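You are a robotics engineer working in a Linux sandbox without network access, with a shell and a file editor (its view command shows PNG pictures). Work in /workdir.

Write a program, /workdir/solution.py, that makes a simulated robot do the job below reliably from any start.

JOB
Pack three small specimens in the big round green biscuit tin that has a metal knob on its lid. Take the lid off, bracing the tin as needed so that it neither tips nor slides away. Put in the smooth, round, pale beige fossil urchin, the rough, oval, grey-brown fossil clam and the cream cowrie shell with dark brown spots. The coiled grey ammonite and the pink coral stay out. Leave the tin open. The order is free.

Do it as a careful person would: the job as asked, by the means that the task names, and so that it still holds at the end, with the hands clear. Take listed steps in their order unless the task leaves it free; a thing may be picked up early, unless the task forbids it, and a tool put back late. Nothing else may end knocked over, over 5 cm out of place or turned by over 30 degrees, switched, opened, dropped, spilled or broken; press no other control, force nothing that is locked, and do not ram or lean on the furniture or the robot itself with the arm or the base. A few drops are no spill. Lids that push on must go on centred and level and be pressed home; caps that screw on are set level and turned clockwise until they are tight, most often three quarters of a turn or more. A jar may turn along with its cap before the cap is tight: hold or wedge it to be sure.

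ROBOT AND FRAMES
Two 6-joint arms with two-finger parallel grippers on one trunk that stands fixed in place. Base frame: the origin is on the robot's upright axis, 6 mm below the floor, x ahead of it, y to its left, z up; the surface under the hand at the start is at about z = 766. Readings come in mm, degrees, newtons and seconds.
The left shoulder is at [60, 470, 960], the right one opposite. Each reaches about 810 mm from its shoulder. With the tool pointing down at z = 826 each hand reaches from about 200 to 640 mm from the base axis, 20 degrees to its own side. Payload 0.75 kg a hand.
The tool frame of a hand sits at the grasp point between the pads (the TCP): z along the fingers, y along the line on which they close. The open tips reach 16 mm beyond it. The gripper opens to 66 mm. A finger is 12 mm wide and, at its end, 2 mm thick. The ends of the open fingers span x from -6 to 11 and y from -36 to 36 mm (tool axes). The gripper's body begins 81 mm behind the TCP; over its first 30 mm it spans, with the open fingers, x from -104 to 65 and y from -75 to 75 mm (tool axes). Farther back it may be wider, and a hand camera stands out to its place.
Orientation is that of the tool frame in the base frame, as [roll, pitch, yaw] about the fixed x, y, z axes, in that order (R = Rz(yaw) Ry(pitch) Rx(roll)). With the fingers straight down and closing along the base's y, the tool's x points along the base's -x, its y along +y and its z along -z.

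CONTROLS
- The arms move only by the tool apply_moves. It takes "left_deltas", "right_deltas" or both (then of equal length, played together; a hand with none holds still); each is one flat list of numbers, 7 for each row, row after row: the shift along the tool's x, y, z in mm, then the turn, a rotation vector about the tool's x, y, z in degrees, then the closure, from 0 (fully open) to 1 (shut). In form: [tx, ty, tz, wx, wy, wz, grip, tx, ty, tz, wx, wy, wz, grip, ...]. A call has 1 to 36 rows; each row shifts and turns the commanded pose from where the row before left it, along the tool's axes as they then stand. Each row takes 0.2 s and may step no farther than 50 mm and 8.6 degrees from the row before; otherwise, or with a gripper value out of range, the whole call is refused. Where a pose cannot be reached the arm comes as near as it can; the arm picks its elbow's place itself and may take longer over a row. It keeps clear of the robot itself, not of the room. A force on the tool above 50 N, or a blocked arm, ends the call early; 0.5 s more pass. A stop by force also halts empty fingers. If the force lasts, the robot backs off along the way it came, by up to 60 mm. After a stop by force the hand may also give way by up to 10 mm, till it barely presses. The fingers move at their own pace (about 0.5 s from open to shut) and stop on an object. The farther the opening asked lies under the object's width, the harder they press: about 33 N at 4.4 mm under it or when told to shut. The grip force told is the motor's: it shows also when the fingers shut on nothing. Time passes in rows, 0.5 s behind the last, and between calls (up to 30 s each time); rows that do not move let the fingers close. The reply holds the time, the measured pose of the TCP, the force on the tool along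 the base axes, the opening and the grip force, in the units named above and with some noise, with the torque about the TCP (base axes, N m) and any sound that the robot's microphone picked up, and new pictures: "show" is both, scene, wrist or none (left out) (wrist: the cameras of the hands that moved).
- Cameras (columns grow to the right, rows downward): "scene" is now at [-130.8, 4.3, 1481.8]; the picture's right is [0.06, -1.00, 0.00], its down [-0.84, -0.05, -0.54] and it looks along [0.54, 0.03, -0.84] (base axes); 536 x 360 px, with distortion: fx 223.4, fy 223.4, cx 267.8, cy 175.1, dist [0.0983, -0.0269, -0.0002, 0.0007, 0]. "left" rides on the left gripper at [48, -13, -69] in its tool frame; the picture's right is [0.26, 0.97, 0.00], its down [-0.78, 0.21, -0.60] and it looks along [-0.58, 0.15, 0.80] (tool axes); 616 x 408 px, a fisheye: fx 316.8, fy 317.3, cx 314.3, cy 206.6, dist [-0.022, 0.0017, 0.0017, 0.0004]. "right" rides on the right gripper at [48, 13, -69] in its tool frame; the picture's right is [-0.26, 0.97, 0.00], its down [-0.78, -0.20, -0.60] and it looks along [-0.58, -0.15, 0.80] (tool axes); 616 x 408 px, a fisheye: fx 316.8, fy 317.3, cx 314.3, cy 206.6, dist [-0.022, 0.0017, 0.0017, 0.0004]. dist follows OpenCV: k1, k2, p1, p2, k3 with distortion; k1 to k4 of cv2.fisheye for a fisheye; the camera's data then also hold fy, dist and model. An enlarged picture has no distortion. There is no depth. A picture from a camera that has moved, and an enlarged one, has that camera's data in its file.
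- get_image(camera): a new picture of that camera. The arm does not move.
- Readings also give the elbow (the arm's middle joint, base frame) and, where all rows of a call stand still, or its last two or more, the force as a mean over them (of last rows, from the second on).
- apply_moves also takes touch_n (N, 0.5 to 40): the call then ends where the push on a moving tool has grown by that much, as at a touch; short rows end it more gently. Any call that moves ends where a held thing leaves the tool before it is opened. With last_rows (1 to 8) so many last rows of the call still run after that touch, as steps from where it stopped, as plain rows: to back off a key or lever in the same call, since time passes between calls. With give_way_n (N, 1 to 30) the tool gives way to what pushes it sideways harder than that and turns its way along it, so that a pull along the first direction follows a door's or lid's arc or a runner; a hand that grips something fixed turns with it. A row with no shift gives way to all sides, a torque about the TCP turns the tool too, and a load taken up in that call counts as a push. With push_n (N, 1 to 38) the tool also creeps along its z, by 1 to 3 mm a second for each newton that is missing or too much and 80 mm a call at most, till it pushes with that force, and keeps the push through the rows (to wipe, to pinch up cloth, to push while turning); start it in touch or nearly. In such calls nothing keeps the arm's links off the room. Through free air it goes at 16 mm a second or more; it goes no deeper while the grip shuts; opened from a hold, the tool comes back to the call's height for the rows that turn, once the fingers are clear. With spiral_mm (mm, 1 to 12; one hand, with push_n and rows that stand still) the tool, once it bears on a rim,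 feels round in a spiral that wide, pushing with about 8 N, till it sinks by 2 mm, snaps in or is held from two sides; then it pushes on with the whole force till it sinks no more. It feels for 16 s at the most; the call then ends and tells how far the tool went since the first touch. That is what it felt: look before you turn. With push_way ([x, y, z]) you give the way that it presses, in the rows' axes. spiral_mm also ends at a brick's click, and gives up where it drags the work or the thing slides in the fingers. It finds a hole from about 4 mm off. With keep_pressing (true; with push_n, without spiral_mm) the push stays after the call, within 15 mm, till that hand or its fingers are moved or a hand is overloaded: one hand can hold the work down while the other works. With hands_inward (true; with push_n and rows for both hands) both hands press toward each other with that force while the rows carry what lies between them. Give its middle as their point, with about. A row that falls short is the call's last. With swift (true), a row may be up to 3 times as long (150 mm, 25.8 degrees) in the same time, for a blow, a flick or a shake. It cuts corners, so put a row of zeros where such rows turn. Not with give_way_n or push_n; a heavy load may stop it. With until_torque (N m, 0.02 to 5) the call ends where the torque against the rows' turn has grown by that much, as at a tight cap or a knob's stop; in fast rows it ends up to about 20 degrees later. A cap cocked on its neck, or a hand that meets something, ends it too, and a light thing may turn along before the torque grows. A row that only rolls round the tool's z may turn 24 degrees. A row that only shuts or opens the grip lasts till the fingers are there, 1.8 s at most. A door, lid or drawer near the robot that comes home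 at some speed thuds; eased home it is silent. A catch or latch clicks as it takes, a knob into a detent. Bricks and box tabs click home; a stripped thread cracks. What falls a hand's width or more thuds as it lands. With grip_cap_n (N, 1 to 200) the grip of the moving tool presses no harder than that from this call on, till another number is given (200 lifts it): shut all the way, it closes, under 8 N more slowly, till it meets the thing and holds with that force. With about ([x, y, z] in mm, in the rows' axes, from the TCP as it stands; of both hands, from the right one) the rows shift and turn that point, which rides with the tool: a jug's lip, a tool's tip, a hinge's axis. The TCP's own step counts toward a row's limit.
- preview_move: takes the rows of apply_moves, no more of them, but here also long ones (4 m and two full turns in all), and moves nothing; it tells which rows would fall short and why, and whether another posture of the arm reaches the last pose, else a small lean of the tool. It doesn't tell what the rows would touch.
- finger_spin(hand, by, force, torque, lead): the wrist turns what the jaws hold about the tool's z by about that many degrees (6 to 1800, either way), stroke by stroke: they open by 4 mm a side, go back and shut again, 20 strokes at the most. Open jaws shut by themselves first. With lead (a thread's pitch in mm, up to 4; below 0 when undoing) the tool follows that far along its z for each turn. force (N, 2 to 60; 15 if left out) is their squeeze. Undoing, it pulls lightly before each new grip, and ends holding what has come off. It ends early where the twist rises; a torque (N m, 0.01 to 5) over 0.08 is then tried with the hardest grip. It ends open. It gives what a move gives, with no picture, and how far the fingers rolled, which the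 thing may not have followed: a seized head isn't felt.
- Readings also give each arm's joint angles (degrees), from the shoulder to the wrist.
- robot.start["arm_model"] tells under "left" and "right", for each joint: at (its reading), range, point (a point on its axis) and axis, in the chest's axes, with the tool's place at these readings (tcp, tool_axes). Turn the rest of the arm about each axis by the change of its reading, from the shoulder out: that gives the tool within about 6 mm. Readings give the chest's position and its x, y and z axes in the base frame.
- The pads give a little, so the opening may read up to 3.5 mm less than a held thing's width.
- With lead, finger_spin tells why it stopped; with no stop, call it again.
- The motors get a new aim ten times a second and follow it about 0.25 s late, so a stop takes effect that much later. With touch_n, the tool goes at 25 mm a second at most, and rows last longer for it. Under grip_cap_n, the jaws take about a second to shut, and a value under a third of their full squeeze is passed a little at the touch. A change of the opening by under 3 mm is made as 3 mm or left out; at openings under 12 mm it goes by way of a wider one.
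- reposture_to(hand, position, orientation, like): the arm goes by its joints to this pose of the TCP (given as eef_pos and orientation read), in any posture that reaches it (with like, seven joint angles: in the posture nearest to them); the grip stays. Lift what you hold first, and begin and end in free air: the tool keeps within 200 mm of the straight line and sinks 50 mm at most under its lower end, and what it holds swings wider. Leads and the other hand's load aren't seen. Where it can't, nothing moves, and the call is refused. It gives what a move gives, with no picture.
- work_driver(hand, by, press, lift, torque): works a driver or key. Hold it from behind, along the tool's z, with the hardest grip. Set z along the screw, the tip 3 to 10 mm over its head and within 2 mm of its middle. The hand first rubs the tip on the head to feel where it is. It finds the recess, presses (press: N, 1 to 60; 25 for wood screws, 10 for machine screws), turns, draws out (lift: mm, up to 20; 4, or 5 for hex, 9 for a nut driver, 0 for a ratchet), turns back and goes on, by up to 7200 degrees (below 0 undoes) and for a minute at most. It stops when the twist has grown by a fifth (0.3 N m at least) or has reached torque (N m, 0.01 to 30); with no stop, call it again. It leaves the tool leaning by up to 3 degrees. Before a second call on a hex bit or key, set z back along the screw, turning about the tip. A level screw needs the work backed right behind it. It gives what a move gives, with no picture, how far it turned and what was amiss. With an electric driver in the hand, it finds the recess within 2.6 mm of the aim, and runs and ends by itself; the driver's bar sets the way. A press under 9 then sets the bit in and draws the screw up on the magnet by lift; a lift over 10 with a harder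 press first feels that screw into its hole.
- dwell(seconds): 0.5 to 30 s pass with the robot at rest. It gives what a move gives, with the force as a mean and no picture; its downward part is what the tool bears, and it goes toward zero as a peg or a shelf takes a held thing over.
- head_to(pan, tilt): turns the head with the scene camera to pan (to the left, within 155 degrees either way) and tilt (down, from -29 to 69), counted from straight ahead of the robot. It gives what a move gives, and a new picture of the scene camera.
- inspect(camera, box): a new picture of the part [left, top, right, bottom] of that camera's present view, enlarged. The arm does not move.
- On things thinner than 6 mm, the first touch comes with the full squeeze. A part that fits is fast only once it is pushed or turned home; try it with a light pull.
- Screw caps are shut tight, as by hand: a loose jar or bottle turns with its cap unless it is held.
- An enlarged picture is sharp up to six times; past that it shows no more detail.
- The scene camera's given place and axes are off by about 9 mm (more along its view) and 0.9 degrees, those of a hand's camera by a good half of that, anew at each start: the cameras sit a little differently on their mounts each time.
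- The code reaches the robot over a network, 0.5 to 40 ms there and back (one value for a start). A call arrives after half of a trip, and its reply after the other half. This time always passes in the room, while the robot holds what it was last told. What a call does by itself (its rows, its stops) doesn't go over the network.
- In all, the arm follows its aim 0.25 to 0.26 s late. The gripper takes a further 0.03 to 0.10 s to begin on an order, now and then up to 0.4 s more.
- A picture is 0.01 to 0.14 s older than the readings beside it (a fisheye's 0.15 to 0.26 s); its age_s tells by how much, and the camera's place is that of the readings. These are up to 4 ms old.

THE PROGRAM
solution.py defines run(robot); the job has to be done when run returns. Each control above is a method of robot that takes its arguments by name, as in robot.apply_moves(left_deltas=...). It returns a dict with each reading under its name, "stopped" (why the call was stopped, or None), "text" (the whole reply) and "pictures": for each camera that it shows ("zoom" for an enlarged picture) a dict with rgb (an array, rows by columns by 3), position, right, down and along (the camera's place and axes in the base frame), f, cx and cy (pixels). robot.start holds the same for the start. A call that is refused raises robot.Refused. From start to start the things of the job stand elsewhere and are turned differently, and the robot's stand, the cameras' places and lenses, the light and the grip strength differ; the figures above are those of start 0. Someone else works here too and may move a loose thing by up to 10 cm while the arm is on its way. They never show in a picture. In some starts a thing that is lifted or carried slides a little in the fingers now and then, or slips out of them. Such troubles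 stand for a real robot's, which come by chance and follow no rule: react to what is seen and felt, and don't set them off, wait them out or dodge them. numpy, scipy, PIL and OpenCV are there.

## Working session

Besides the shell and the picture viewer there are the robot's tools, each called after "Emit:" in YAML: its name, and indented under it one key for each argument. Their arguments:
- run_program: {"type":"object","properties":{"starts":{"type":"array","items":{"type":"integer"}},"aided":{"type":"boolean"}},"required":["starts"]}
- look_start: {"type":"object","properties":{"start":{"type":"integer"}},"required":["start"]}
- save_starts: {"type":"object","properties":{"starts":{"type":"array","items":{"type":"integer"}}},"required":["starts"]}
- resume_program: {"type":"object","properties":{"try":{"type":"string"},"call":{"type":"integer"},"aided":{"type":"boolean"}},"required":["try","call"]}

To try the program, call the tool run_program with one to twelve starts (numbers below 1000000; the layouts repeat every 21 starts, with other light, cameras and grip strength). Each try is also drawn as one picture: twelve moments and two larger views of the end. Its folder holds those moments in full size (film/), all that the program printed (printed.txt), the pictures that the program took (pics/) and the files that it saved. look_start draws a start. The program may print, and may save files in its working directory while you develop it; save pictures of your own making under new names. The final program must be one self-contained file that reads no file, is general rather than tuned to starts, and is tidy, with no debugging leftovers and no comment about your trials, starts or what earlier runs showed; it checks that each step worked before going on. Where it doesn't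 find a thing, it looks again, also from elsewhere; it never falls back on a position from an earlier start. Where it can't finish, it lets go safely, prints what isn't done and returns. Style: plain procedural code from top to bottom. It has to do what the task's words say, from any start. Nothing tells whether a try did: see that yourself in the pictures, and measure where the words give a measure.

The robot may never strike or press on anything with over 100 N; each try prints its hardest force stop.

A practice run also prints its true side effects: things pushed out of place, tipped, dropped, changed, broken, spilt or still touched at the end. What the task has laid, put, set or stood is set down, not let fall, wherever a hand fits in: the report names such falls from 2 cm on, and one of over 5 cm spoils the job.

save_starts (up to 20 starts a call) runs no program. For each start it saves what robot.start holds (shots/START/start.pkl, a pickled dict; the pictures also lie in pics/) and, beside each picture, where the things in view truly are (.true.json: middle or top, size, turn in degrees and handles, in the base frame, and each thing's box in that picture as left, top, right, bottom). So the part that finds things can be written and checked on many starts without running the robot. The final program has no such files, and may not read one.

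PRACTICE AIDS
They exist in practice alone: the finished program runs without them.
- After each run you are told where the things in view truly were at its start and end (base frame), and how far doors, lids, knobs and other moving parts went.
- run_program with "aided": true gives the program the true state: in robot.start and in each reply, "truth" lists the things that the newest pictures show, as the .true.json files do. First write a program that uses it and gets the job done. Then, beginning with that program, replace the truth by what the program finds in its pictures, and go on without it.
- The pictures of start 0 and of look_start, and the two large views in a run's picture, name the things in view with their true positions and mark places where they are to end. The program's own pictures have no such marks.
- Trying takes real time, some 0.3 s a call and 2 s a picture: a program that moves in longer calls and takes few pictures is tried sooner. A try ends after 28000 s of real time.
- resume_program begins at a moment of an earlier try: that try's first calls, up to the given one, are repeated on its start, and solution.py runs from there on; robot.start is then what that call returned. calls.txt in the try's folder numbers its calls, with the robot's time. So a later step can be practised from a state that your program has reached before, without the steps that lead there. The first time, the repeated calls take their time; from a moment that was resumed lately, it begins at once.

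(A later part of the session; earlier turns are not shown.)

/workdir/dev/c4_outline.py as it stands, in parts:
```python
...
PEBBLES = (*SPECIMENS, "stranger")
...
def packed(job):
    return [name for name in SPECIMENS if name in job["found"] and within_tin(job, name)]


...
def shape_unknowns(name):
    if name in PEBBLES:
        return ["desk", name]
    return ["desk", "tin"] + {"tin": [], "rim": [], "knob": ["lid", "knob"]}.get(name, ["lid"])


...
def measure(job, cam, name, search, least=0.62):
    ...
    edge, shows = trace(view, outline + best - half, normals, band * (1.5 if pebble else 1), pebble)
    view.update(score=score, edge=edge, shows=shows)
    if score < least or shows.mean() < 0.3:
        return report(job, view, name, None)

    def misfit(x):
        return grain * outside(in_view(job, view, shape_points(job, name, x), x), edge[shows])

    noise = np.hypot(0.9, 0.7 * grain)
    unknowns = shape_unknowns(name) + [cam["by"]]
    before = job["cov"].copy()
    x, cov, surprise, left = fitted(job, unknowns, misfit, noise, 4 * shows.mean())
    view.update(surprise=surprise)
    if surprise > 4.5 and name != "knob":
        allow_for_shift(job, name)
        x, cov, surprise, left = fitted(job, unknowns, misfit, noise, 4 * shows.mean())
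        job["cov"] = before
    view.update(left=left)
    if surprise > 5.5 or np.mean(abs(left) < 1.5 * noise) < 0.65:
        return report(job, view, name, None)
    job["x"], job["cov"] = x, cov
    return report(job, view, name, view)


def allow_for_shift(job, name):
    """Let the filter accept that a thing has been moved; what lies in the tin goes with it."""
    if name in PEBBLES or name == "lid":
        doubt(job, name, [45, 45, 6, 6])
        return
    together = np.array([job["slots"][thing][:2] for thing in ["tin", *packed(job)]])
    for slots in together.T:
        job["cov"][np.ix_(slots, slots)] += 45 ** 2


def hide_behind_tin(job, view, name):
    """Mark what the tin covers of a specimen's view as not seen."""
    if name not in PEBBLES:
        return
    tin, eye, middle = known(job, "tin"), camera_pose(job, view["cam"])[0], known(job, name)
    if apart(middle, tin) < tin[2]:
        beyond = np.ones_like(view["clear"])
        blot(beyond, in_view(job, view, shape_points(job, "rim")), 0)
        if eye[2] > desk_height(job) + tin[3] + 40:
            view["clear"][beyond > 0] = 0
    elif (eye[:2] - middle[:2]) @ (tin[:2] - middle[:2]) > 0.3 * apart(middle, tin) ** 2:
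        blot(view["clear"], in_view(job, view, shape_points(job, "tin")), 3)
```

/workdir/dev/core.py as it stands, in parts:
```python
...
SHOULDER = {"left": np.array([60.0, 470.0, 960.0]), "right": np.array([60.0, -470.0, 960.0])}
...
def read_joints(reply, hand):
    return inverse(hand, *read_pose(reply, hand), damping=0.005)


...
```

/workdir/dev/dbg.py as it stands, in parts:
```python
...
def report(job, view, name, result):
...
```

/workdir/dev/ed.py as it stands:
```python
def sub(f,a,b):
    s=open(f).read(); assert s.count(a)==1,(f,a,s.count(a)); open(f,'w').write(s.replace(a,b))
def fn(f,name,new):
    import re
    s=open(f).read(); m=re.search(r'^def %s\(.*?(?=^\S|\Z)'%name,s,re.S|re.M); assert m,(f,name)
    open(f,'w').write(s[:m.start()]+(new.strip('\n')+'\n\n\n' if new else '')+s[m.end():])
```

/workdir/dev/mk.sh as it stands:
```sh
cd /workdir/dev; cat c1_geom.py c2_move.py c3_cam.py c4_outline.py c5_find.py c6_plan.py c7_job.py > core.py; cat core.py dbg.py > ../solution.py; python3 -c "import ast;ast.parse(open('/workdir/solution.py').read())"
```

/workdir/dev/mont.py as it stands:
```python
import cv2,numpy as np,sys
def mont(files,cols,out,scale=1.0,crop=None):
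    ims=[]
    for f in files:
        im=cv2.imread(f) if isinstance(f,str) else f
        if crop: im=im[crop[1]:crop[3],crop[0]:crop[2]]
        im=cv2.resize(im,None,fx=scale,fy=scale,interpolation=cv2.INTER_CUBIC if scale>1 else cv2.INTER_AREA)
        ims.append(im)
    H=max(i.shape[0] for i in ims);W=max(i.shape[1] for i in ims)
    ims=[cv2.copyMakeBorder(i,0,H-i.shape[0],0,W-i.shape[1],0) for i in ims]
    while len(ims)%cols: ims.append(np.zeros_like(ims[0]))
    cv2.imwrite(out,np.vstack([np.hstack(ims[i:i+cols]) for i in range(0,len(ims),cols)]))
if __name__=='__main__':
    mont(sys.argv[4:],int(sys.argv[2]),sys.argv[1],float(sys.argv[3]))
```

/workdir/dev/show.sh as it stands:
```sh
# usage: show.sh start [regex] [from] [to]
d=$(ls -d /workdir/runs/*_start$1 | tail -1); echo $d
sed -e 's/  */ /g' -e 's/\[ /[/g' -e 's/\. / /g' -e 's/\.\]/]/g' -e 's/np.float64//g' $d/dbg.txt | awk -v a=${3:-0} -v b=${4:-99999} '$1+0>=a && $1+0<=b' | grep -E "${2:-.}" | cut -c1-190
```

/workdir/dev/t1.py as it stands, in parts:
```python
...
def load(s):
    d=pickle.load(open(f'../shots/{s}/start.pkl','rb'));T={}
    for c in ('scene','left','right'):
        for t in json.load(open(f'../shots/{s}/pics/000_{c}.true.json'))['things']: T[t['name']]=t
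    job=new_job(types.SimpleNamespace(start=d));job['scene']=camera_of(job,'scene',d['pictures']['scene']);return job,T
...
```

```bash
cd /workdir; bash dev/show.sh 0 'move|see|miss|grip|!!|mount' 26 | cut -c1-140; bash dev/show.sh 7 'move|see|miss|grip|!!|plan' 24| cut -c1-170; bash dev/show.sh 8 'move|grip|!!' 36 | cut -c1-170
```

```text
/workdir/runs/009_start0
 27 see scene clam OK sc 0.79 vis 1.00 sur 0.1 res 0.30 err [-0.4 16.4 -0.2] size [1.9 0.3 0.2] yaw -5 desk -0.9
 27 see scene cowrie OK sc 0.86 vis 1.00 sur 0.0 res 0.44 err [-3.8 15.4 0.2] size [3.7 2 2 ] yaw 0 desk -0.8
 28 move l t14 [440 169 1015 -8 0 0] off [0.1 -3 -10 -1.1 -0 0.8] F [-21 17 -8] g 66.00 
 29 see left shut tin OK sc 0.83 vis 0.70 sur 0.9 res 0.56 err [6.7 16 ] r,h [98.3 86 ] desk -1.0
 29 see left urchin OK sc 0.90 vis 1.00 sur 0.1 res 0.14 err [8.4 17.6 -0.8] size [0.3 0.8 0.5] yaw -18 desk -1.1
 30 move l t18 [297 287 1150 0 0 0] off [0.8 1.4 0.9 0.4 -0.1 -0.5] F [12 -9 8] g 66.00 
 32 move l t21 [380 213 1024 0 0 0] off [0 -1.3 -1.1 0.3 -0.1 0.6] F [-13 11 -5] g 66.00 
 33 see left shut tin OK sc 0.86 vis 0.77 sur 0.7 res 0.60 err [9.1 14.1] r,h [98.4 86.2] desk -1.6
 33 see left cowrie FAIL sc 0.35 vis 0.00 sur 0.0 res 0.00 err [-1 10.8 -0.6] size [3.8 2 2 ] yaw 0 desk -1.6
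 33 see left urchin OK sc 0.87 vis 1.00 sur 1.0 res 0.29 err [9.3 12.1 -2.4] size [0.7 1.1 0.3] yaw -15 desk -2.5
 33 see left clam OK sc 0.81 vis 0.60 sur 1.1 res 0.70 err [2.4 9.7 -2.8] size [2 0.9 -0.1] yaw -7 desk -3.2
 34 move l t23 [516 100 1003 7 0 0] off [-10.5 9 -30.2 -4.6 0.1 -0.3] F [3 -2 4] g 66.00 
 35 see left shut tin FAIL sc 0.81 vis 0.54 sur 1.5 res 2.10 err [8.1 11.8] r,h [98.4 86.6] desk -3.2
 35 see left knob OK sc 0.88 vis 1.00 sur 1.8 res 0.32 err [4.1 12.4 -2.1] knob [-0.2 0.1 14.6 9.7] desk -3.7
 35 miss 0 [-7.5 -3.3 -26.6]
 36 move l t25 [518 96 937 7 0 0] off [-0.3 1.9 -10.8 -1.6 0.1 -0.3] F [23 -19 2] g 66.00 
 37 move l t26 [518 96 937 7 0 0] off [-0.1 1.5 -1 -0.6 0.2 -0.3] F [-2 2 -8] g 66.00 
 38 see left shut tin FAIL sc 0.76 vis 0.46 sur 1.0 res 2.79 err [4.3 12.3] r,h [97.9 86 ] desk -3.7
 38 see left knob FAIL sc 0.88 vis 1.00 sur 1.6 res 4.36 err [4.1 12.4 -2.1] knob [-0.2 0.1 14.6 9.7] desk -3.7
 38 miss 1 [-1.1 -1.1 -0.9]
 39 move l t28 [522 93 897 7 0 -0] off [0.8 0.8 5.2 0.6 0.3 -0.1] F [4 -2 6] g 66.00 | lid [-1 -13 37] foot 71 tilt 0
 40 move l t29 [522 93 897 7 0 -0] off [0.6 -0.8 1.2 0.2 -0.1 0.1] F [-23 20 -2] g 66.00 | lid [-1 -12 33] foot 71 tilt 0
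 41 see left shut tin FAIL sc 0.73 vis 0.39 sur 1.3 res 2.73 err [4.3 12.3] r,h [97.9 86 ] desk -3.7
 41 see left knob FAIL sc 0.81 vis 1.00 sur 0.5 res 5.91 err [4.1 12.4 -2.1] knob [-0.2 0.1 14.6 9.7] desk -3.7
 42 move l t31 [523 92 902 7 -0 0] off [0.2 -0.3 1.2 0 -0 -0 ] F [-24 20 -4] g 66.00 | lid [0 -12 38] foot 71 tilt 0
 43 grip l 66.00 -> 66.00 0.20
 44 move l t36 [297 287 1150 0 0 0] off [-5.9 4.9 6.2 1.5 -0 0.1] F [0 -2 -9] g 66.00 
/workdir/runs/009_start7
 29 see scene cowrie OK sc 0.89 vis 1.00 sur 0.1 res 0.36 err [-16.8 -1.3 0.8] size [0.2 2.7 1.4] yaw -3 desk 0.6
 29 see scene urchin OK sc 0.92 vis 1.00 sur 0.1 res 0.23 err [-16 1.3 0.7] size [1.6 -0.4 0.3] yaw -19 desk 0.5
 29 see scene clam OK sc 0.83 vis 1.00 sur 0.2 res 0.26 err [-13.6 2 0.7] size [-0.5 -0.2 -0.8] yaw -3 desk 0.6
 30 lid plan ((29.385486869159507), 'left', (27.974502484856167), array([424 , 356.2])) 143.50 0.37
 30 lid plan ((56.526460242677956), 'right', (35.66605746369507), array([445 , -186.8])) 114.83 0.96
 31 move l t16 [375 181 1002 0 0 0] off [1.5 1.5 -7.5 -0.8 -0.4 -0.5] F [-14 12 -3] g 66.00 
 32 see left shut tin OK sc 0.85 vis 0.76 sur 0.5 res 0.54 err [-16.3 -1.3] r,h [95.1 84.3] desk 0.5
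 32 see left urchin FAIL sc 0.30 vis 0.00 sur 0.0 res 0.00 err [-15.7 0.1 0.7] size [1.6 -0.4 0.3] yaw -19 desk 0.5
 32 see left cowrie OK sc 0.89 vis 1.00 sur 2.1 res 0.43 err [-11.6 -0.7 -0.3] size [0.8 2.3 1.3] yaw -2 desk -0.4
 32 see left clam OK sc 0.65 vis 0.32 sur 0.7 res 0.39 err [-9.3 2.1 -0.1] size [-0.5 0 -0.8] yaw -5 desk -0.2
 33 move l t19 [512 58 984 28 -0 0] off [-3.7 -4.9 -2.5 -0.4 -0 0.2] F [-20 18 -6] g 66.00 
 34 see left shut tin OK sc 0.82 vis 0.59 sur 1.0 res 0.32 err [-8.8 -1.3] r,h [95.7 85.8] desk -0.8
 34 see left knob OK sc 0.90 vis 1.00 sur 0.6 res 0.27 err [-7.4 -2 1.5] knob [0 -0.1 15.3 9.7] desk -0.8
 34 miss 0 [-5.9 5.4 -0.7]
 35 move l t21 [539 36 927 28 0 -0] off [-1.1 -2.2 0.6 -0.2 -0.2 -0.1] F [-22 20 -3] g 66.00 
 36 see left shut tin OK sc 0.79 vis 0.48 sur 0.5 res 0.60 err [-6.9 -1 ] r,h [96 86] desk -0.7
 36 see left knob OK sc 0.90 vis 1.00 sur 0.7 res 0.33 err [-8 -0 1.9] knob [0.1 -0.2 15.4 9.6] desk -0.3
 36 miss 1 [2 2.1 1.5]
 37 move l t23 [552 26 892 28 0 -0] off [0.5 -1.5 3.4 0.5 -0 0.5] F [-17 15 1] g 66.00 
 38 see left shut tin OK sc 0.73 vis 0.35 sur 0.3 res 0.98 err [-7.6 0.5] r,h [96.2 85.8] desk -0.4
 38 see left knob OK sc 0.90 vis 1.00 sur 0.4 res 0.26 err [-7.5 0.6 1.8] knob [0.1 -0.2 15.3 9.5] desk -0.4
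 38 miss 2 [3.1 0.9 3.1]
 39 move l t25 [562 18 870 28 0 -0] off [-0.8 -0.2 1 -0.2 -0.1 -0.1] F [-24 22 -1] g 66.00 | lid [-1 5 13] foot 71 tilt 0
 40 see left shut tin FAIL sc 0.67 vis 0.23 sur 0.0 res 0.00 err [-7.6 0.9] r,h [96.3 85.8] desk -0.4
 40 see left knob OK sc 0.88 vis 1.00 sur 0.3 res 0.50 err [-7.1 0.8 1.5] knob [0.1 -0.2 15.2 9.5] desk -0.5
 40 miss 3 [0 0.6 1.5]
 41 grip l 0.00 -> 20.10 32.80
 42 !! None ['heard: pop']
 42 move l t30 [562 18 917 28 -0 -0] off [-0.5 -0.1 -2.7 -0.4 0 -0 ] F [-25 22 -4] g 20.10 | lid [-0 4 13] foot 113 tilt 0
 43 move l t31 [562 18 922 28 -0 -0] off [0.2 -0.3 -2.5 -0.4 -0 -0.1] F [-21 18 -3] g 20.10 | lid [0 4 13] foot 118 tilt 0
 44 !! stopped in row 3 (left hand): the force on the tool passed its limit at 50 N (the readings are from after the stop); the commanded pose is now the measured one ['s
 44 move l t32 [424 356 860 28 -0 -0] off [128 -323.9 32.4 -3.1 0.1 -0.1] F [-26 26 -5] g 20.10 | lid [-0 4 13] foot 71 tilt 9
 45 !! None ['stops so far: 1, the hardest at 50 N']
 45 grip l 32.10 -> 32.10 0.00
 46 !! None ['stops so far: 1, the hardest at 50 N']
 46 move l t35 [552 31 900 25 -0 -0] off [0.5 -0.3 -0 0.2 0.1 -0 ] F [-17 16 -5] g 32.10 | lid [8 5 29] foot 64 tilt 7
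 47 !! None ['stops so far: 1, the hardest at 50 N']
 47 grip l 66.00 -> 66.00 0.10
 48 !! None ['stops so far: 1, the hardest at 50 N']
 48 move l t40 [247 235 1150 0 0 0] off [-4.3 7.5 4 2.1 0.4 -0.2] F [2 0 -10] g 66.00 
/workdir/runs/009_start8
 37 grip l 0.00 -> 20.10 32.60
 38 !! None ['heard: pop']
 38 move l t28 [530 -34 918 36 -0 0] off [-1.8 0 -17.6 -1.5 0 0 ] F [1 -2 -11] g 20.10 | lid [5 2 6] foot 95 tilt 1
 39 move l t29 [530 -34 923 36 -0 0] off [-1.1 -0.6 -11.7 -1.4 -0.1 0.1] F [-2 1 -8] g 20.10 | lid [5 2 6] foot 106 tilt 1
 40 move l t30 [530 -34 923 36 -0 0] off [-0.5 -0.9 -1.3 -0.2 -0.1 0.1] F [14 -14 -6] g 20.10 | lid [5 2 6] foot 120 tilt 0
 41 move l t36 [457 390 861 36 -0 0] off [-2.7 -1.6 3.3 0.8 -0.3 1 ] F [1 -0 6] g 20.10 | lid [3 2 9] foot 59 tilt 1
 42 move l t38 [457 390 856 36 -0 0] off [-2.2 -2.5 -0.6 0 -0.2 1.3] F [-12 2 2] g 20.10 | lid [3 2 9] foot 50 tilt 1
 43 move l t39 [457 390 841 36 -0 0] off [0.1 -3 0.5 -0.1 0.1 2 ] F [-7 2 4] g 20.10 | lid [3 2 9] foot 36 tilt 1
 44 !! None ["left hand out of reach, approached as far as the arm can: row 1 (row 1: the arm can't take that pose from this posture; short by 10.0 mm and 1.0 degrees)"]
 44 move l t40 [457 390 827 36 -0 0] off [0.5 -3 14 0 0.2 2 ] F [-5 2 5] g 20.10 | lid [3 2 9] foot 36 tilt 1
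 45 grip l 32.10 -> 32.30 0.10
 46 move l t43 [459 387 904 36 0 2] off [1.8 1.4 5.4 1.3 0 0.8] F [1 0 -11] g 32.30 
 47 grip l 66.00 -> 66.00 0.00
 48 move l t48 [252 240 1150 0 0 0] off [2.6 0.6 -5.6 -0.2 1.9 1 ] F [-6 9 -10] g 66.00 
```

```bash
cd /workdir; cat dev/jl.py; python3 - <<'E'
import pickle,sys
sys.path.insert(0,'dev')
from core import *
np.set_printoptions(suppress=True,precision=1,linewidth=200)
for s,rng in ((8,range(38,49)),(0,range(32,38)),(7,range(42,46))):
    L=pickle.load(open(f'runs/009_start{s}/log.pkl','rb'))
    print(s, L[0][2]['left_orientation'], L[0][2]['left_eef_pos'])
    for i in rng:
        n,kw,r=L[i]
        if 'left_joint angles' in r: print(i,n[:5],r['time'],np.array(r['left_joint angles']),read_joints(r,'left'),r['left_eef_pos'])
    if s==7: print(L[44][2]['text'][:600])
print(L[0][2]['arm_model']['left'])
E
```

```text
from core import *
import pickle,sys
np.set_printoptions(suppress=True,precision=2,linewidth=170)
L=pickle.load(open(sys.argv[1]+'/log.pkl','rb'));h=sys.argv[2]
p,R=read_pose(L[0][2],h);q0=read_joints(L[0][2],h);c0=q0
for i,(n,kw,r) in enumerate(L):
    if h+'_deltas' in kw:
        for row in np.reshape(kw[h+'_deltas'],(-1,7)): p=p+R@row[:3];R=R@turn(*row[3:6])
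        if r['stopped']: p,R=read_pose(r,h)
        c=inverse(h,p,R,.005);q=read_joints(r,h)
        if int(sys.argv[3])<=i<=int(sys.argv[4]): print(i,'dcmd',(c-c0)[[0,1,2,4]],'dq',(q-q0)[[0,1,2,4]],'cmd-q',(c-q))
        q0=q;c0=c
8 [179.5, -0.4, 179.9] [313.1, 166.5, 1065.9]
38 apply 27.6 [47.  53.3  0.  41.3 -0.3 51.2 -2.4] [-47.   53.3  41.4   0.2  51.1   2.5] [529.5, -32.2, 902.3]
39 apply 29.1 [46.9 53.3  0.  39.2 -0.1 53.2 -2.5] [-46.9  53.3  39.3   0.1  53.1   2.5] [530.2, -32.8, 913.2]
40 apply 30.4 [46.9 52.1  0.  40.   0.  52.4 -2.5] [-46.9  52.   40.2   0.   52.2   2.5] [530.7, -33.1, 923.6]
41 apply 36.2 [ 11.1   5.4   0.  133.6   9.4   4.5 -11.5] [-11.    5.4 133.6 -10.7   4.4  12.9] [455.8, 390.2, 866.5]
42 apply 37.5 [ 11.2   7.1   0.  133.3  10.1   3.9 -11.9] [-11.2   7.1 133.3  -9.6   3.8  11.2] [456.3, 389.3, 857.6]
43 apply 38.9 [ 11.4   9.8   0.  133.3  10.7   1.2 -11.6] [-11.4   9.8 133.3 -11.5   1.2  12.4] [458.7, 388.8, 843.7]
44 apply 39.6 [ 11.4   9.9   0.  133.3  11.2   1.  -12.1] [-11.4   9.9 133.3  -7.4   0.9   8.3] [459.1, 388.9, 843.2]
45 apply 41.1 [ 11.4   9.9   0.  133.3  11.2   0.8 -12.3] [-11.3   9.9 133.3 -13.6   0.7  14.7] [459.7, 389.2, 843.7]
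46 apply 43.0 [ 11.1  -0.6   0.  130.1  -0.1  13.1  -0.2] [-11.1  -0.6 130.2  -0.1  13.    0.4] [461.2, 391.0, 910.9]
47 apply 44.6 [ 11.3  -0.8   0.  130.1  -2.6  13.2   2.6] [-11.3  -0.8 130.1   2.6  13.2  -2.7] [461.6, 392.2, 912.2]
48 apply 47.9 [ 51.   -9.    0.   83.7  -2.4 105.8  -0.6] [-51.   -9.   83.8   2.4 105.7   0.6] [254.9, 242.4, 1144.9]
0 [179.6, -0.4, -180.0] [323.4, 266.6, 1124.7]
32 apply 20.7 [39.8 11.   0.  83.5  0.4 85.2  0.7] [-39.8  11.   83.5  -0.4  85.2  -0.7] [378.6, 202.6, 1019.7]
34 apply 23.1 [ 40.2  56.7   0.   15.3  -1.  105.9  -0.8] [-40.2  56.1  16.5   1.  105.2   0.8] [502.3, 100.7, 968.1]
36 apply 25.0 [40.5 50.   0.  37.8 -1.4 86.1 -0.3] [-40.5  50.   37.9   1.4  86.    0.2] [511.2, 91.0, 919.5]
37 apply 26.3 [40.6 49.   0.  38.  -1.5 86.  -0.2] [-40.6  49.   38.1   1.5  85.8   0.1] [511.4, 90.5, 929.2]
7 [179.3, -0.4, 180.0] [328.6, 133.0, 1030.2]
42 apply 29.6 [42.4 60.6  0.  22.8 -2.1 69.2 -3.7] [-42.4  60.6  22.8   2.2  69.1   3.6] [567.5, 16.3, 912.2]
43 apply 30.9 [42.4 61.9  0.  19.4 -2.1 71.3 -3.8] [-42.4  62.   19.    2.1  71.5   3.7] [568.2, 16.2, 917.4]
44 apply 32.0 [42.  55.4  0.  36.4 -2.3 63.5 -3.6] [-42.   55.4  36.5   2.3  63.4   3.6] [558.1, 30.7, 890.3]
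45 apply 33.5 [42.1 55.7  0.  35.8 -2.5 63.7 -3.5] [-42.1  55.8  35.8   2.4  63.7   3.5] [558.2, 29.4, 890.3]
time: 32.0
left_eef_pos: [558.1, 30.7, 890.3]
left_orientation: [175.8, 24.5, 132.9]
left_wrist_force: [-25.9, 25.5, -5.1]
left_wrist_torque: [-0.27, -0.21, -0.03]
left_grip_width: 20.1
left_grip_force: 33.0
left_joint angles: [42.0, 55.4, 0.0, 36.4, -2.3, 63.5, -3.6]
left_elbow: [269.1, 282.0, 1080.8]
right_eef_pos: [242.3, -234.8, 1150.7]
right_orientation: [179.9, 0.2, -127.7]
right_wrist_force: [0.2, 0.1, 0.7]
right_wrist_torque: [0.12, -0.08, 0.03]
right_grip_width: 66.0
right_grip_force: 0.0
right_joint angles: [52.2, -9.5, 0.0, 83.0, 0.1, 106.3, -0.1]
right_elbow: [65.9, -463.1, 1266.0]
{'at': [51.51, 14.7, 0.0, 76.28, -0.04, 89.82, 51.42], 'range': [[-175.0, 175.0], [-104.0, 70.0], [0.0, 0.0], [2.0, 178.0], [-175.0, 175.0], [-105.0, 126.0], [-175.0, 175.0]], 'point': [[60.0, 470.0, -48.0], [60.0, 470.0, 0.0], [60.0, 470.0, 0.0], [143.2, 365.3, 275.1], [267.7, 208.8, 271.7], [329.9, 130.6, 269.9], [329.1, 131.8, 165.2]], 'axis': [[0.0, 0.0, -1.0], [0.7827, 0.6224, 0.0], [0.0, 0.0, 0.0], [0.7827, 0.6224, 0.0], [-0.6223, 0.7826, 0.0171], [0.7827, 0.6224, 0.0008], [0.008, -0.0114, 0.9999]], 'slides': [False, False, False, False, False, False, False], 'tcp': [328.4, 132.8, 70.2], 'tool_axes': [[-1.0, 0.0007, 0.0073], [0.0008, 0.9999, 0.0114], [-0.0072, 0.0114, -0.9999]]}
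```

```bash
cd /workdir; bash dev/show.sh 17 'clam|grip|!!|over|packing' 45 | grep -v looks | cut -c1-150 | head -50
```

```text
/workdir/runs/009_start17
 51 grip r 31.80 -> 31.70 0.20
 53 grip r 66.00 -> 65.80 0.10
 56 choices [((0.1), 'urchin', 'right'), ((0.7), 'clam', 'right'), ((0.0), 'cowrie', 'right')]
 59 grip r 60.77 -> 60.70 0.10
 70 grip r 0.00 -> 34.70 33.00
 74 packing cowrie q 15.16 worth 14.85 [45 18 0]
 85 over 1.04
 87 grip r 46.70 -> 46.50 0.00
 89 grip r 66.00 -> 65.80 0.00
 91 choices [((0.1), 'urchin', 'right'), ((0.9), 'clam', 'right')]
 94 grip r 66.00 -> 65.80 0.10
103 grip r 0.00 -> 43.70 32.90
107 packing urchin q 14.84 worth 14.05 [9 -27 -0]
119 over -0.78
121 grip r 55.00 -> 55.00 0.00
123 grip r 66.00 -> 66.00 0.00
125 choices [((0.9), 'clam', 'right')]
127 see right clam OK sc 0.90 vis 1.00 sur 0.9 res 0.30 err [-3.4 6.9 -3.2] size [0.6 1.7 0.3] yaw -2 desk -3.4
128 grip r 66.00 -> 66.00 0.00
130 see right clam OK sc 0.90 vis 1.00 sur 0.2 res 0.31 err [-3.5 6.9 -3.2] size [0.7 1.6 0.3] yaw -1 desk -3.4
132 see right clam OK sc 0.90 vis 1.00 sur 0.2 res 0.25 err [-3.5 6.9 -3.2] size [0.7 1.5 0.3] yaw -1 desk -3.3
134 see right clam OK sc 0.89 vis 0.99 sur 0.2 res 0.38 err [-3.5 6.9 -3.1] size [0.9 1.4 0.3] yaw -0 desk -3.3
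135 move r t188 [505 -416 781 -0 0 57] off [-0 -0.7 1.4 -0.1 -0.1 -0.3] F [-0 -1 8] g 66.00 | l clam [7 -6 6] foot 0 tilt 0
136 see right clam OK sc 0.89 vis 0.99 sur 0.3 res 0.42 err [-3.6 6.9 -2.9] size [0.8 1.3 0.4] yaw -0 desk -3.1
137 grip r 0.00 -> 46.70 33.20
138 !! stopped in row 11 (right hand): the held thing left the tool; the commanded pose is now the measured one ['heard: thud, thud']
139 grip r 12.00 -> 12.00 0.10
141 grip r 66.00 -> 66.00 0.00
159 see right clam OK sc 0.83 vis 0.72 sur 0.3 res 0.33 err [501.7 -1231 758.4] size [9.2 7.8 3.1] yaw 8 desk -3.2
```

```bash
cd /workdir; bash dev/show.sh 17 'move|grip|!!|expe' 135 141 | cut -c1-170; ls runs/009_start17/film runs/009_start17/pics | tail -30 | tr '\n' ' '; python3 - <<'E'
import pickle,sys,cv2
sys.path.insert(0,'dev')
from mont import mont
L=pickle.load(open('runs/009_start17/log.pkl','rb'))
def im(i): return cv2.resize(cv2.imdecode(list(L[i][2]['pictures'].values())[0]['rgb'],1)[...,::-1],(616,408))
f=cv2.imread('runs/009_start17/film.png')
mont([im(127),im(136),cv2.resize(f[600:,:640],(616,408)),im(143)],2,'/tmp/a.png',1)
for i in (137,138): print([ (t['centre'],t.get('tilt')) for t in L[i][2].get('truth',[]) if 'clam' in t['name']], L[i][2]['time'],L[i][2]['right_eef_pos'])
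E
```

```text
/workdir/runs/009_start17
135 move r t188 [505 -416 781 -0 0 57] off [-0 -0.7 1.4 -0.1 -0.1 -0.3] F [-0 -1 8] g 66.00 | l clam [7 -6 6] foot 0 tilt 0
137 grip r 0.00 -> 46.70 33.20
137 expected ((49.27543811494875), (0.23075824571951262))
138 !! stopped in row 11 (right hand): the held thing left the tool; the commanded pose is now the measured one ['heard: thud, thud']
138 move r t193 [503 -414 901 -1 0 57] off [-1 1.4 1.3 0.2 0.1 0.3] F [5 0 2] g 0.00 
139 grip r 12.00 -> 12.00 0.10
140 move r t197 [502 -413 902 -0 0 57] off [0.1 0.3 5.5 0.3 0.1 0.3] F [8 1 -5] g 12.00 
141 grip r 66.00 -> 66.00 0.00
170_zoom.json 170_zoom.png 171_zoom.json 171_zoom.png 172_zoom.json 172_zoom.png 173_zoom.json 173_zoom.png 174_zoom.json 174_zoom.png 175_zoom.json 175_zoom.png 176_zoom.json 176_zoom.png 177_zoom.json 177_zoom.png 178_zoom.json 178_zoom.png 179_zoom.json 179_zoom.png 180_zoom.json 180_zoom.png 181_zoom.json 181_zoom.png 182_zoom.json 182_zoom.png 183_zoom.json 183_zoom.png 185_right.json 185_right.png [([504.0, -424.0, 776.0], 0)] 189.7 [505.9, -420.5, 780.2]
[([385.0, 169.0, 31.0], 82)] 193.0 [505.4, -418.1, 900.7]
```

View /tmp/a.png

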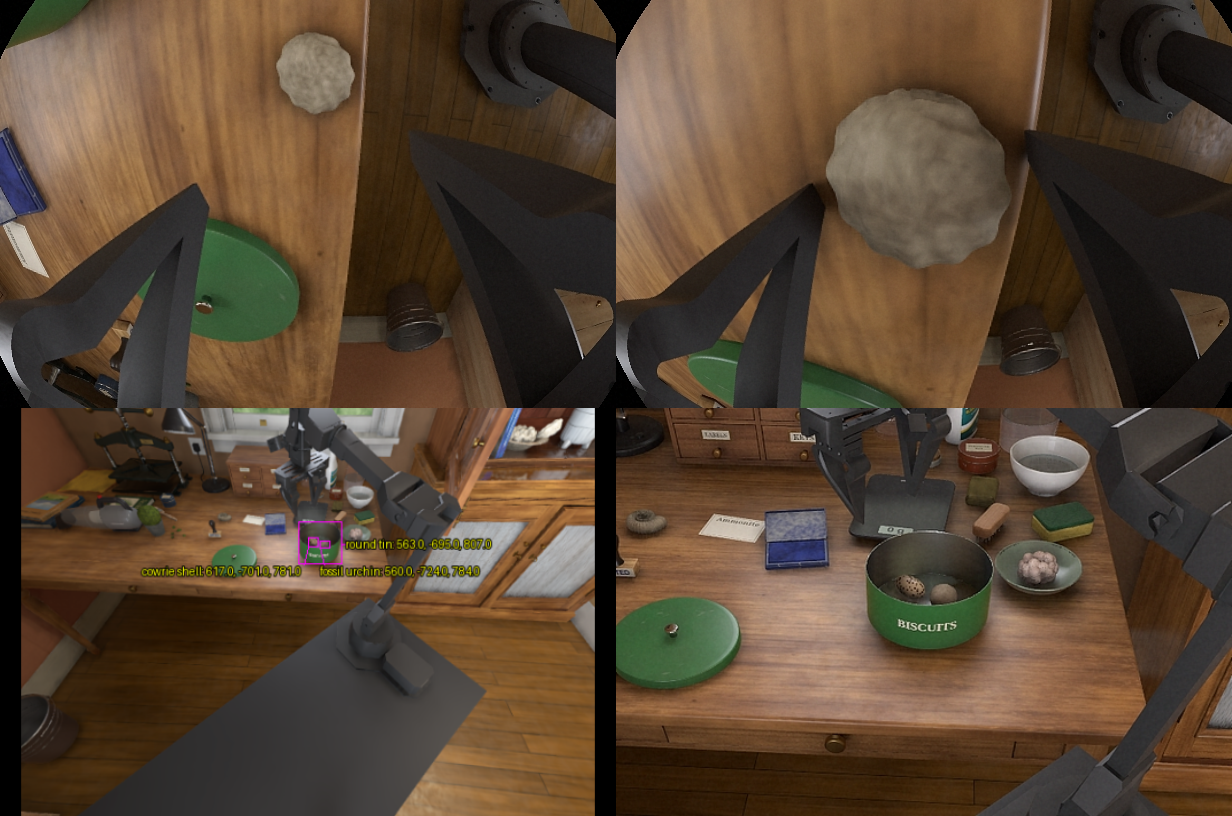

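```bash
cd /workdir; python3 - <<'E'
import pickle,sys,glob
sys.path.insert(0,'dev')
from core import *
rows=[]
for d in glob.glob('runs/00[89]_start*'):
    L=pickle.load(open(d+'/log.pkl','rb'))
    for n,kw,r in L:
        for h in SHOULDER:
            if h+'_deltas' in kw: rows.append((r[h+'_joint angles'][3],np.linalg.norm(r[h+'_wrist_force']),r[h+'_joint angles'][5]))
rows=np.array(rows)
for a in range(15,80,5):
    f=rows[(rows[:,0]>=a)&(rows[:,0]<a+5),1]
    if len(f): print(a,len(f),np.percentile(f,[50,90,100]).round())
f=rows[abs(rows[:,2])<15,1]; print('wrist',len(f),np.percentile(f,[50,90,100]).round())
a=cv2.imread('runs/009_start0/views0.png'); cv2.imwrite('/tmp/a.png',a)
E
bash dev/show.sh 0 'mount'; bash dev/show.sh 5 'cowrie [OF]|choices' | cut -c1-140;  bash dev/show.sh 18 '(clam|cowrie) [OF]|choices|stopped|reach|plan' | cut -c1-140
```

```text
15 2 [16. 25. 28.]
20 12 [32. 34. 38.]
25 34 [27. 39. 42.]
30 66 [21. 38. 44.]
35 80 [13. 36. 40.]
40 52 [16. 32. 34.]
45 35 [28. 36. 38.]
50 48 [16. 30. 32.]
55 29 [ 9. 27. 28.]
60 22 [ 9. 25. 33.]
65 6 [17. 25. 26.]
70 13 [12. 24. 25.]
75 16 [14. 20. 23.]
wrist 7 [ 8. 12. 12.]
/workdir/runs/009_start0
 3 mount 2.30 [0.9 1.1 -10.3]
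 6 mount 1.68 [0.8 -3.5 -2.9]
/workdir/runs/009_start5
 23 see scene cowrie OK sc 0.72 vis 0.89 sur 0.8 res 0.55 err [200.9 -350.9 8.2] size [4.9 7.5 1.4] yaw -13 desk 7.5
 26 see left cowrie FAIL sc 0.68 vis 0.68 sur 0.3 res 26.06 err [200.7 -349.1 7.9] size [4.8 7.5 1.4] yaw -13 desk 7.2
 55 choices [((0.2), 'urchin', 'left'), ((8.1), 'urchin', 'right'), ((0.2), 'clam', 'left'), ((11.8), 'clam', 'right')]
 88 choices [((0.2), 'urchin', 'left'), ((8.1), 'urchin', 'right')]
112 choices [((6.2), 'urchin', 'left'), ((11.1), 'urchin', 'right')]
/workdir/runs/009_start18
 25 see scene cowrie OK sc 0.85 vis 1.00 sur 0.1 res 0.74 err [-7.8 -5.6 1.6] size [8 4.2 3.2] yaw -15 desk -0.5
 25 see scene clam OK sc 0.82 vis 1.00 sur 0.2 res 0.27 err [271 -178.6 -1.5] size [1 -5.9 -1.2] yaw -26 desk -0.4
 31 lid plan ((7.526922051550644), 'left', (0.0), array([199.9, 897.9])) 146.22 47.98
 33 see left clam FAIL sc 0.87 vis 1.00 sur 0.8 res 1.55 err [273.4 -178.3 -3.3] size [1.2 -5.8 -1.2] yaw -26 desk -2.2
 33 see left cowrie FAIL sc 0.75 vis 0.41 sur 1.0 res 1.27 err [-6.1 -5.4 -0.1] size [8 4.2 3.2] yaw -15 desk -2.2
 62 choices [((0.7), 'urchin', 'left'), ((0.8), 'clam', 'left'), ((14.0), 'cowrie', 'left')]
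 64 grasp plan 0.90 66.00
 97 choices [((0.0), 'clam', 'left'), ((13.1), 'cowrie', 'left')]
 99 see left clam FAIL sc 0.31 vis 0.46 sur 0.0 res 0.00 err [271.3 -172.9 -4.5] size [1.3 -5.7 -1.1] yaw -26 desk -3.4
118 see scene clam OK sc 0.72 vis 0.99 sur 0.4 res 0.27 err [501.9 57.7 -5.8] size [-7.8 -7.7 -3.7] yaw 58 desk -3.5
118 choices [((6.0), 'clam', 'left'), ((13.1), 'cowrie', 'left')]
120 see left clam FAIL sc 0.66 vis 0.98 sur 1.8 res 1.27 err [501.9 57.7 -5.8] size [-7.8 -7.7 -3.7] yaw 58 desk -3.5
140 see scene clam OK sc 0.74 vis 0.94 sur 0.3 res 0.61 err [-65.9 -29.4 -4.1] size [3.5 -4.6 -0.3] yaw -83 desk -3.5
140 choices [((11.9), 'clam', 'left'), ((13.1), 'cowrie', 'left')]
142 see left clam FAIL sc 0.55 vis 0.89 sur 0.0 res 0.00 err [-65.9 -29.4 -4.1] size [3.5 -4.6 -0.3] yaw -83 desk -3.5
164 see left clam OK sc 0.80 vis 1.00 sur 0.2 res 0.40 err [311.4 117.4 -1 ] size [-3.4 -4.6 -1.9] yaw -17 desk -3.6
164 choices [((13.2), 'cowrie', 'left')]
166 see left cowrie OK sc 0.86 vis 1.00 sur 2.2 res 1.04 err [-7.2 -0.3 -2.3] size [6 1.6 2.9] yaw -8 desk -4.3
166 grasp plan 14.70 66.00
169 see left cowrie OK sc 0.88 vis 1.00 sur 1.6 res 1.03 err [-6.8 0.7 -2.7] size [4.7 0.7 2.7] yaw -5 desk -4.5
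171 see left cowrie OK sc 0.89 vis 1.00 sur 0.5 res 0.73 err [-6.8 0.9 -2.9] size [4.2 0.5 2.7] yaw -4 desk -4.7
173 see left cowrie OK sc 0.88 vis 0.96 sur 0.3 res 0.47 err [-6.8 1.1 -3 ] size [3.6 0.4 2.7] yaw -4 desk -4.9
178 see left cowrie OK sc 0.87 vis 0.89 sur 0.6 res 0.56 err [-6.9 1.3 -3.3] size [3.5 0.5 2.6] yaw -3 desk -5.1
179 !! stopped in row 2 (left hand): the force on the tool passed its limit at 50 N (the readings are from after the stop); the commanded po
197 see scene cowrie FAIL sc 0.84 vis 1.00 sur 0.1 res 1.13 err [-8.5 -1.5 -2.8] size [8.6 4.2 3.7] yaw -16 desk -5.1
201 see left cowrie OK sc 0.90 vis 1.00 sur 0.0 res 0.27 err [-6.5 4 -4.2] size [1.7 0.8 0.8] yaw 2 desk -5.1
201 choices [((9.0), 'cowrie', 'left')]
203 see left cowrie OK sc 0.90 vis 1.00 sur 0.7 res 0.47 err [-6.3 2.9 -4.4] size [1.7 0.6 0.7] yaw 2 desk -5.2
203 grasp plan 6.06 66.00
206 see left cowrie OK sc 0.90 vis 1.00 sur 0.4 res 0.56 err [-6.2 2.7 -4.4] size [1.6 0.7 0.7] yaw 2 desk -5.3
208 see left cowrie OK sc 0.90 vis 1.00 sur 0.1 res 0.58 err [-6.2 2.6 -4.5] size [1.5 0.6 0.7] yaw 2 desk -5.4
210 see left cowrie OK sc 0.90 vis 0.98 sur 0.1 res 0.45 err [-6.2 2.7 -4.6] size [1.5 0.6 0.7] yaw 2 desk -5.4
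214 !! stopped in row 3 (left hand): the force on the tool passed its limit at 50 N (the readings are from after the stop); the commanded po
231 see scene cowrie OK sc 0.87 vis 1.00 sur 0.1 res 0.36 err [233.8 177.6 1.4] size [7.5 8 4.6] yaw -74 desk -5.4
```

View /tmp/a.png

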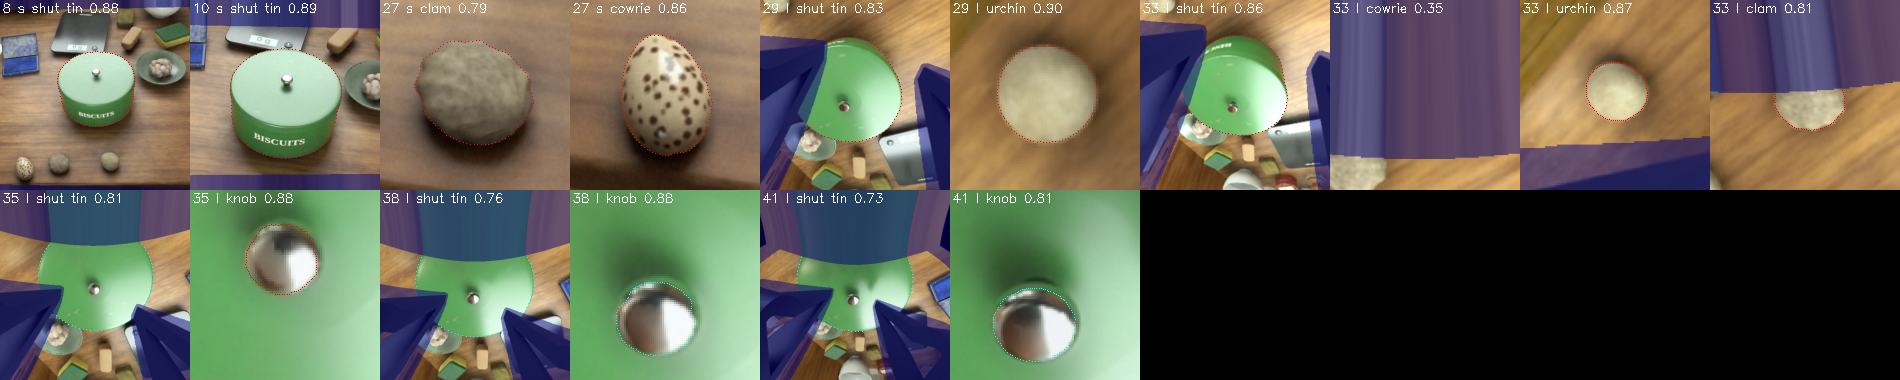

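```bash
cd /workdir/dev; python3 - <<'E'
from ed import *
fn('c1_geom.py','fitted','''
def fitted(job, prior_cov, names, misfit, trust, tolerances):
    """Iterated Kalman update that discounts misfits over each tolerance in turn: state, covariance and cost."""
    slots = np.concatenate([job["slots"][name] for name in names])
    prior, cross = job["x"], prior_cov[:, slots]
    cov = cross[slots]
    x = prior.copy()
    for tolerance in tolerances:
        left = misfit(x)
        slope = np.array([misfit(x + 0.02 * step) - left for step in np.eye(len(x))[slots]]).T / 0.02
        weights = trust / (1 + (left / tolerance) ** 2) ** 2
        information = slope.T @ (weights[:, None] * slope)
        gain = np.linalg.inv(np.eye(len(slots)) + information @ cov)
        pull = gain @ slope.T @ (weights * (slope @ (x - prior)[slots] - left))
        x = prior + cross @ pull
    new_cov = prior_cov - cross @ gain @ information @ cross.T
    return x, (new_cov + new_cov.T) / 2, pull @ cov @ pull + weights @ misfit(x) ** 2
''')
s=open('c4_outline.py').read()
a=s.index('    noise = np.hypot(0.9'); b=s.index('def hide_behind_tin')
s=s[:a]+'''    noise = np.hypot(0.9, 0.7 * grain)
    unknowns, trust = shape_unknowns(name) + [cam["by"]], 4 / noise ** 2 / len(edge)
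    loose = fitted(job, allowing_for_shift(job, name), unknowns, misfit, trust, noise * np.array([60, 5, 2, 1.5]))
    left = misfit(loose[0])
    view.update(left=left)
    if np.mean(abs(left) < 1.7 * noise) < 0.65 or loose[2] > 30:
        return report(job, view, name, None)
    strict = fitted(job, job["cov"], unknowns, misfit, trust / (1 + (left / 1.5 / noise) ** 2) ** 2, [np.inf] * 2)
    view.update(surprise=np.sqrt(strict[2]))
    job["x"], job["cov"], _ = strict if strict[2] < loose[2] + 16 else loose
    return report(job, view, name, view)


def allowing_for_shift(job, name):
    """The filter's covariance if this thing may have been moved; what lies in the tin goes with it."""
    cov = job["cov"].copy()
    if name in PEBBLES:
        things, stretch = [name], job["slots"][name][2:4]
        cov[stretch, stretch] += 3 ** 2
    else:
        things = ["lid"] if name in ("lid", "knob") and job["open"] else ["tin", *packed(job)]
    for slots in np.array([job["slots"][thing][:2] for thing in things]).T:
        cov[np.ix_(slots, slots)] += 45 ** 2
    return cov


'''+s[b:]
open('c4_outline.py','w').write(s)
E
bash mk.sh; cd ..; bash dev/show.sh 18 'move|grip|!!' 172 181 | cut -c1-150;  bash dev/show.sh 18 'move|grip|!!' 209 215 | cut -c1-150; python3 - <<'E'
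import pickle,sys,cv2
sys.path.insert(0,'dev')
from mont import mont
L=pickle.load(open('runs/009_start18/log.pkl','rb'))
def im(i): return cv2.resize(cv2.imdecode(list(L[i][2]['pictures'].values())[0]['rgb'],1)[...,::-1],(616,408))
print([i for i,l in enumerate(L) if l[0]=='get_image' and i<36])
mont([im(11),im(30),im(166),im(178),im(201),im(210)],3,'/tmp/a.png',1)
E
```

```text
/workdir/runs/009_start18
172 move l t200 [229 652 814 -6 4 -31] off [1.7 -0.2 -0.6 -0.2 -0.6 0.3] F [4 2 7] g 65.70 | shell [-1 -2 37] foot 0 tilt 0
174 move l t202 [225 651 779 -6 4 -32] off [2.3 0.4 4.6 0 -0.5 0.3] F [3 3 27] g 65.70 | shell [-1 -3 7] foot 0 tilt 0
175 move l t203 [225 651 779 -6 4 -32] off [2.2 0.5 4.5 0.6 -0.6 0.2] F [6 6 36] g 65.70 | shell [-1 -3 7] foot 0 tilt 0
176 move l t205 [225 651 779 -6 4 -32] off [2.2 0.5 4.5 0.6 -0.6 0.1] F [2 2 42] g 65.70 | shell [-1 -3 7] foot 0 tilt 0
177 move l t206 [225 651 779 -6 4 -32] off [2.2 0.5 4.4 0.6 -0.6 0.1] F [-7 -7 47] g 65.70 | shell [-1 -3 7] foot 0 tilt 0
179 !! stopped in row 2 (left hand): the force on the tool passed its limit at 50 N (the readings are from after the stop); the commanded pose is now 
179 move l t207 [225 651 778 -6 4 -32] off [2.6 -0.5 5.5 0.4 -0.6 0.3] F [-3 -3 6] g 65.40 | shell [-1 -2 8] foot 0 tilt 0
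180 !! None ['stops so far: 1, the hardest at 50 N']
180 move l t209 [227 651 899 -6 3 -31] off [-4.7 -0.2 -11.1 -1.5 1.3 -0.1] F [-1 1 -10] g 65.70 
181 !! None ['stops so far: 1, the hardest at 50 N']
181 grip l 66.00 -> 65.70 0.00
/workdir/runs/009_start18
209 !! None ['stops so far: 1, the hardest at 50 N']
209 move l t237 [234 657 812 -13 5 -21] off [0.1 1.6 -0.4 -0.3 0.3 -0 ] F [5 4 6] g 65.70 | shell [0 -7 37] foot 0 tilt 0
211 !! None ['stops so far: 1, the hardest at 50 N']
211 move l t238 [226 654 778 -13 5 -21] off [0.8 2.4 5.4 0.6 -0.1 -0.7] F [6 5 27] g 65.70 | shell [0 -7 7] foot 0 tilt 0
212 !! None ['stops so far: 1, the hardest at 50 N']
212 move l t240 [226 654 778 -13 5 -21] off [0.9 2.5 5.4 0.6 0 -0.9] F [-1 2 38] g 65.40 | shell [0 -7 7] foot 0 tilt 0
213 !! None ['stops so far: 1, the hardest at 50 N']
213 move l t241 [226 654 778 -13 5 -21] off [1 2.7 5.1 0.6 0.1 -1 ] F [-2 -0 50] g 65.40 | shell [1 -7 7] foot 0 tilt 0
214 !! stopped in row 3 (left hand): the force on the tool passed its limit at 50 N (the readings are from after the stop); the commanded pose is now 
214 move l t242 [226 654 778 -13 5 -21] off [1.2 2.3 5.8 0.7 0.1 -1.4] F [3 4 8] g 65.70 | shell [0 -7 8] foot 0 tilt 0
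215 !! None ['stops so far: 2, the hardest at 50 N']
215 move l t244 [227 656 899 -12 5 -23] off [-1 -1.5 -9 -1.7 0.3 0.7] F [-2 -0 -10] g 65.70 
[1, 3, 4, 6, 27, 31, 33, 35]Traceback (most recent call last):
  File "<stdin>", line 7, in <module>
  File "<stdin>", line 5, in im
IndexError: list index out of range
```

View /tmp/a.png

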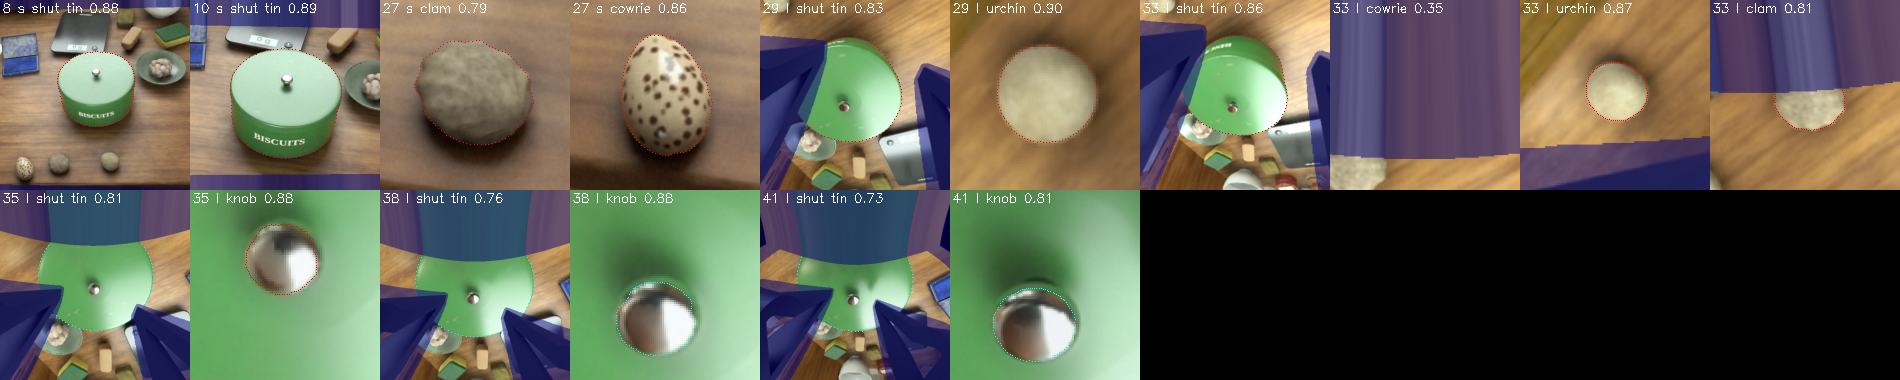

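```bash
cd /workdir; cat > dev/pic.py <<'E'
import pickle,sys,cv2,glob
sys.path.insert(0,'/workdir/dev')
from mont import mont
d=sorted(glob.glob('/workdir/runs/*_start'+sys.argv[1]))[-1]
L=pickle.load(open(d+'/log.pkl','rb'))
def im(i):
    a=cv2.resize(cv2.imdecode(list(L[i][2]['pictures'].values())[0]['rgb'],1)[...,::-1],(616,408)).copy(); cv2.putText(a,str(i),(5,20),0,.6,(255,255,255)); return a
ims=[im(int(i)) for i in sys.argv[2:]]
mont(ims,min(3,len(ims)) if len(ims)!=4 else 2,'/tmp/a.png',1)
E
python3 dev/pic.py 18 11 31 166 178 201 210
```

```text
(no output)
```

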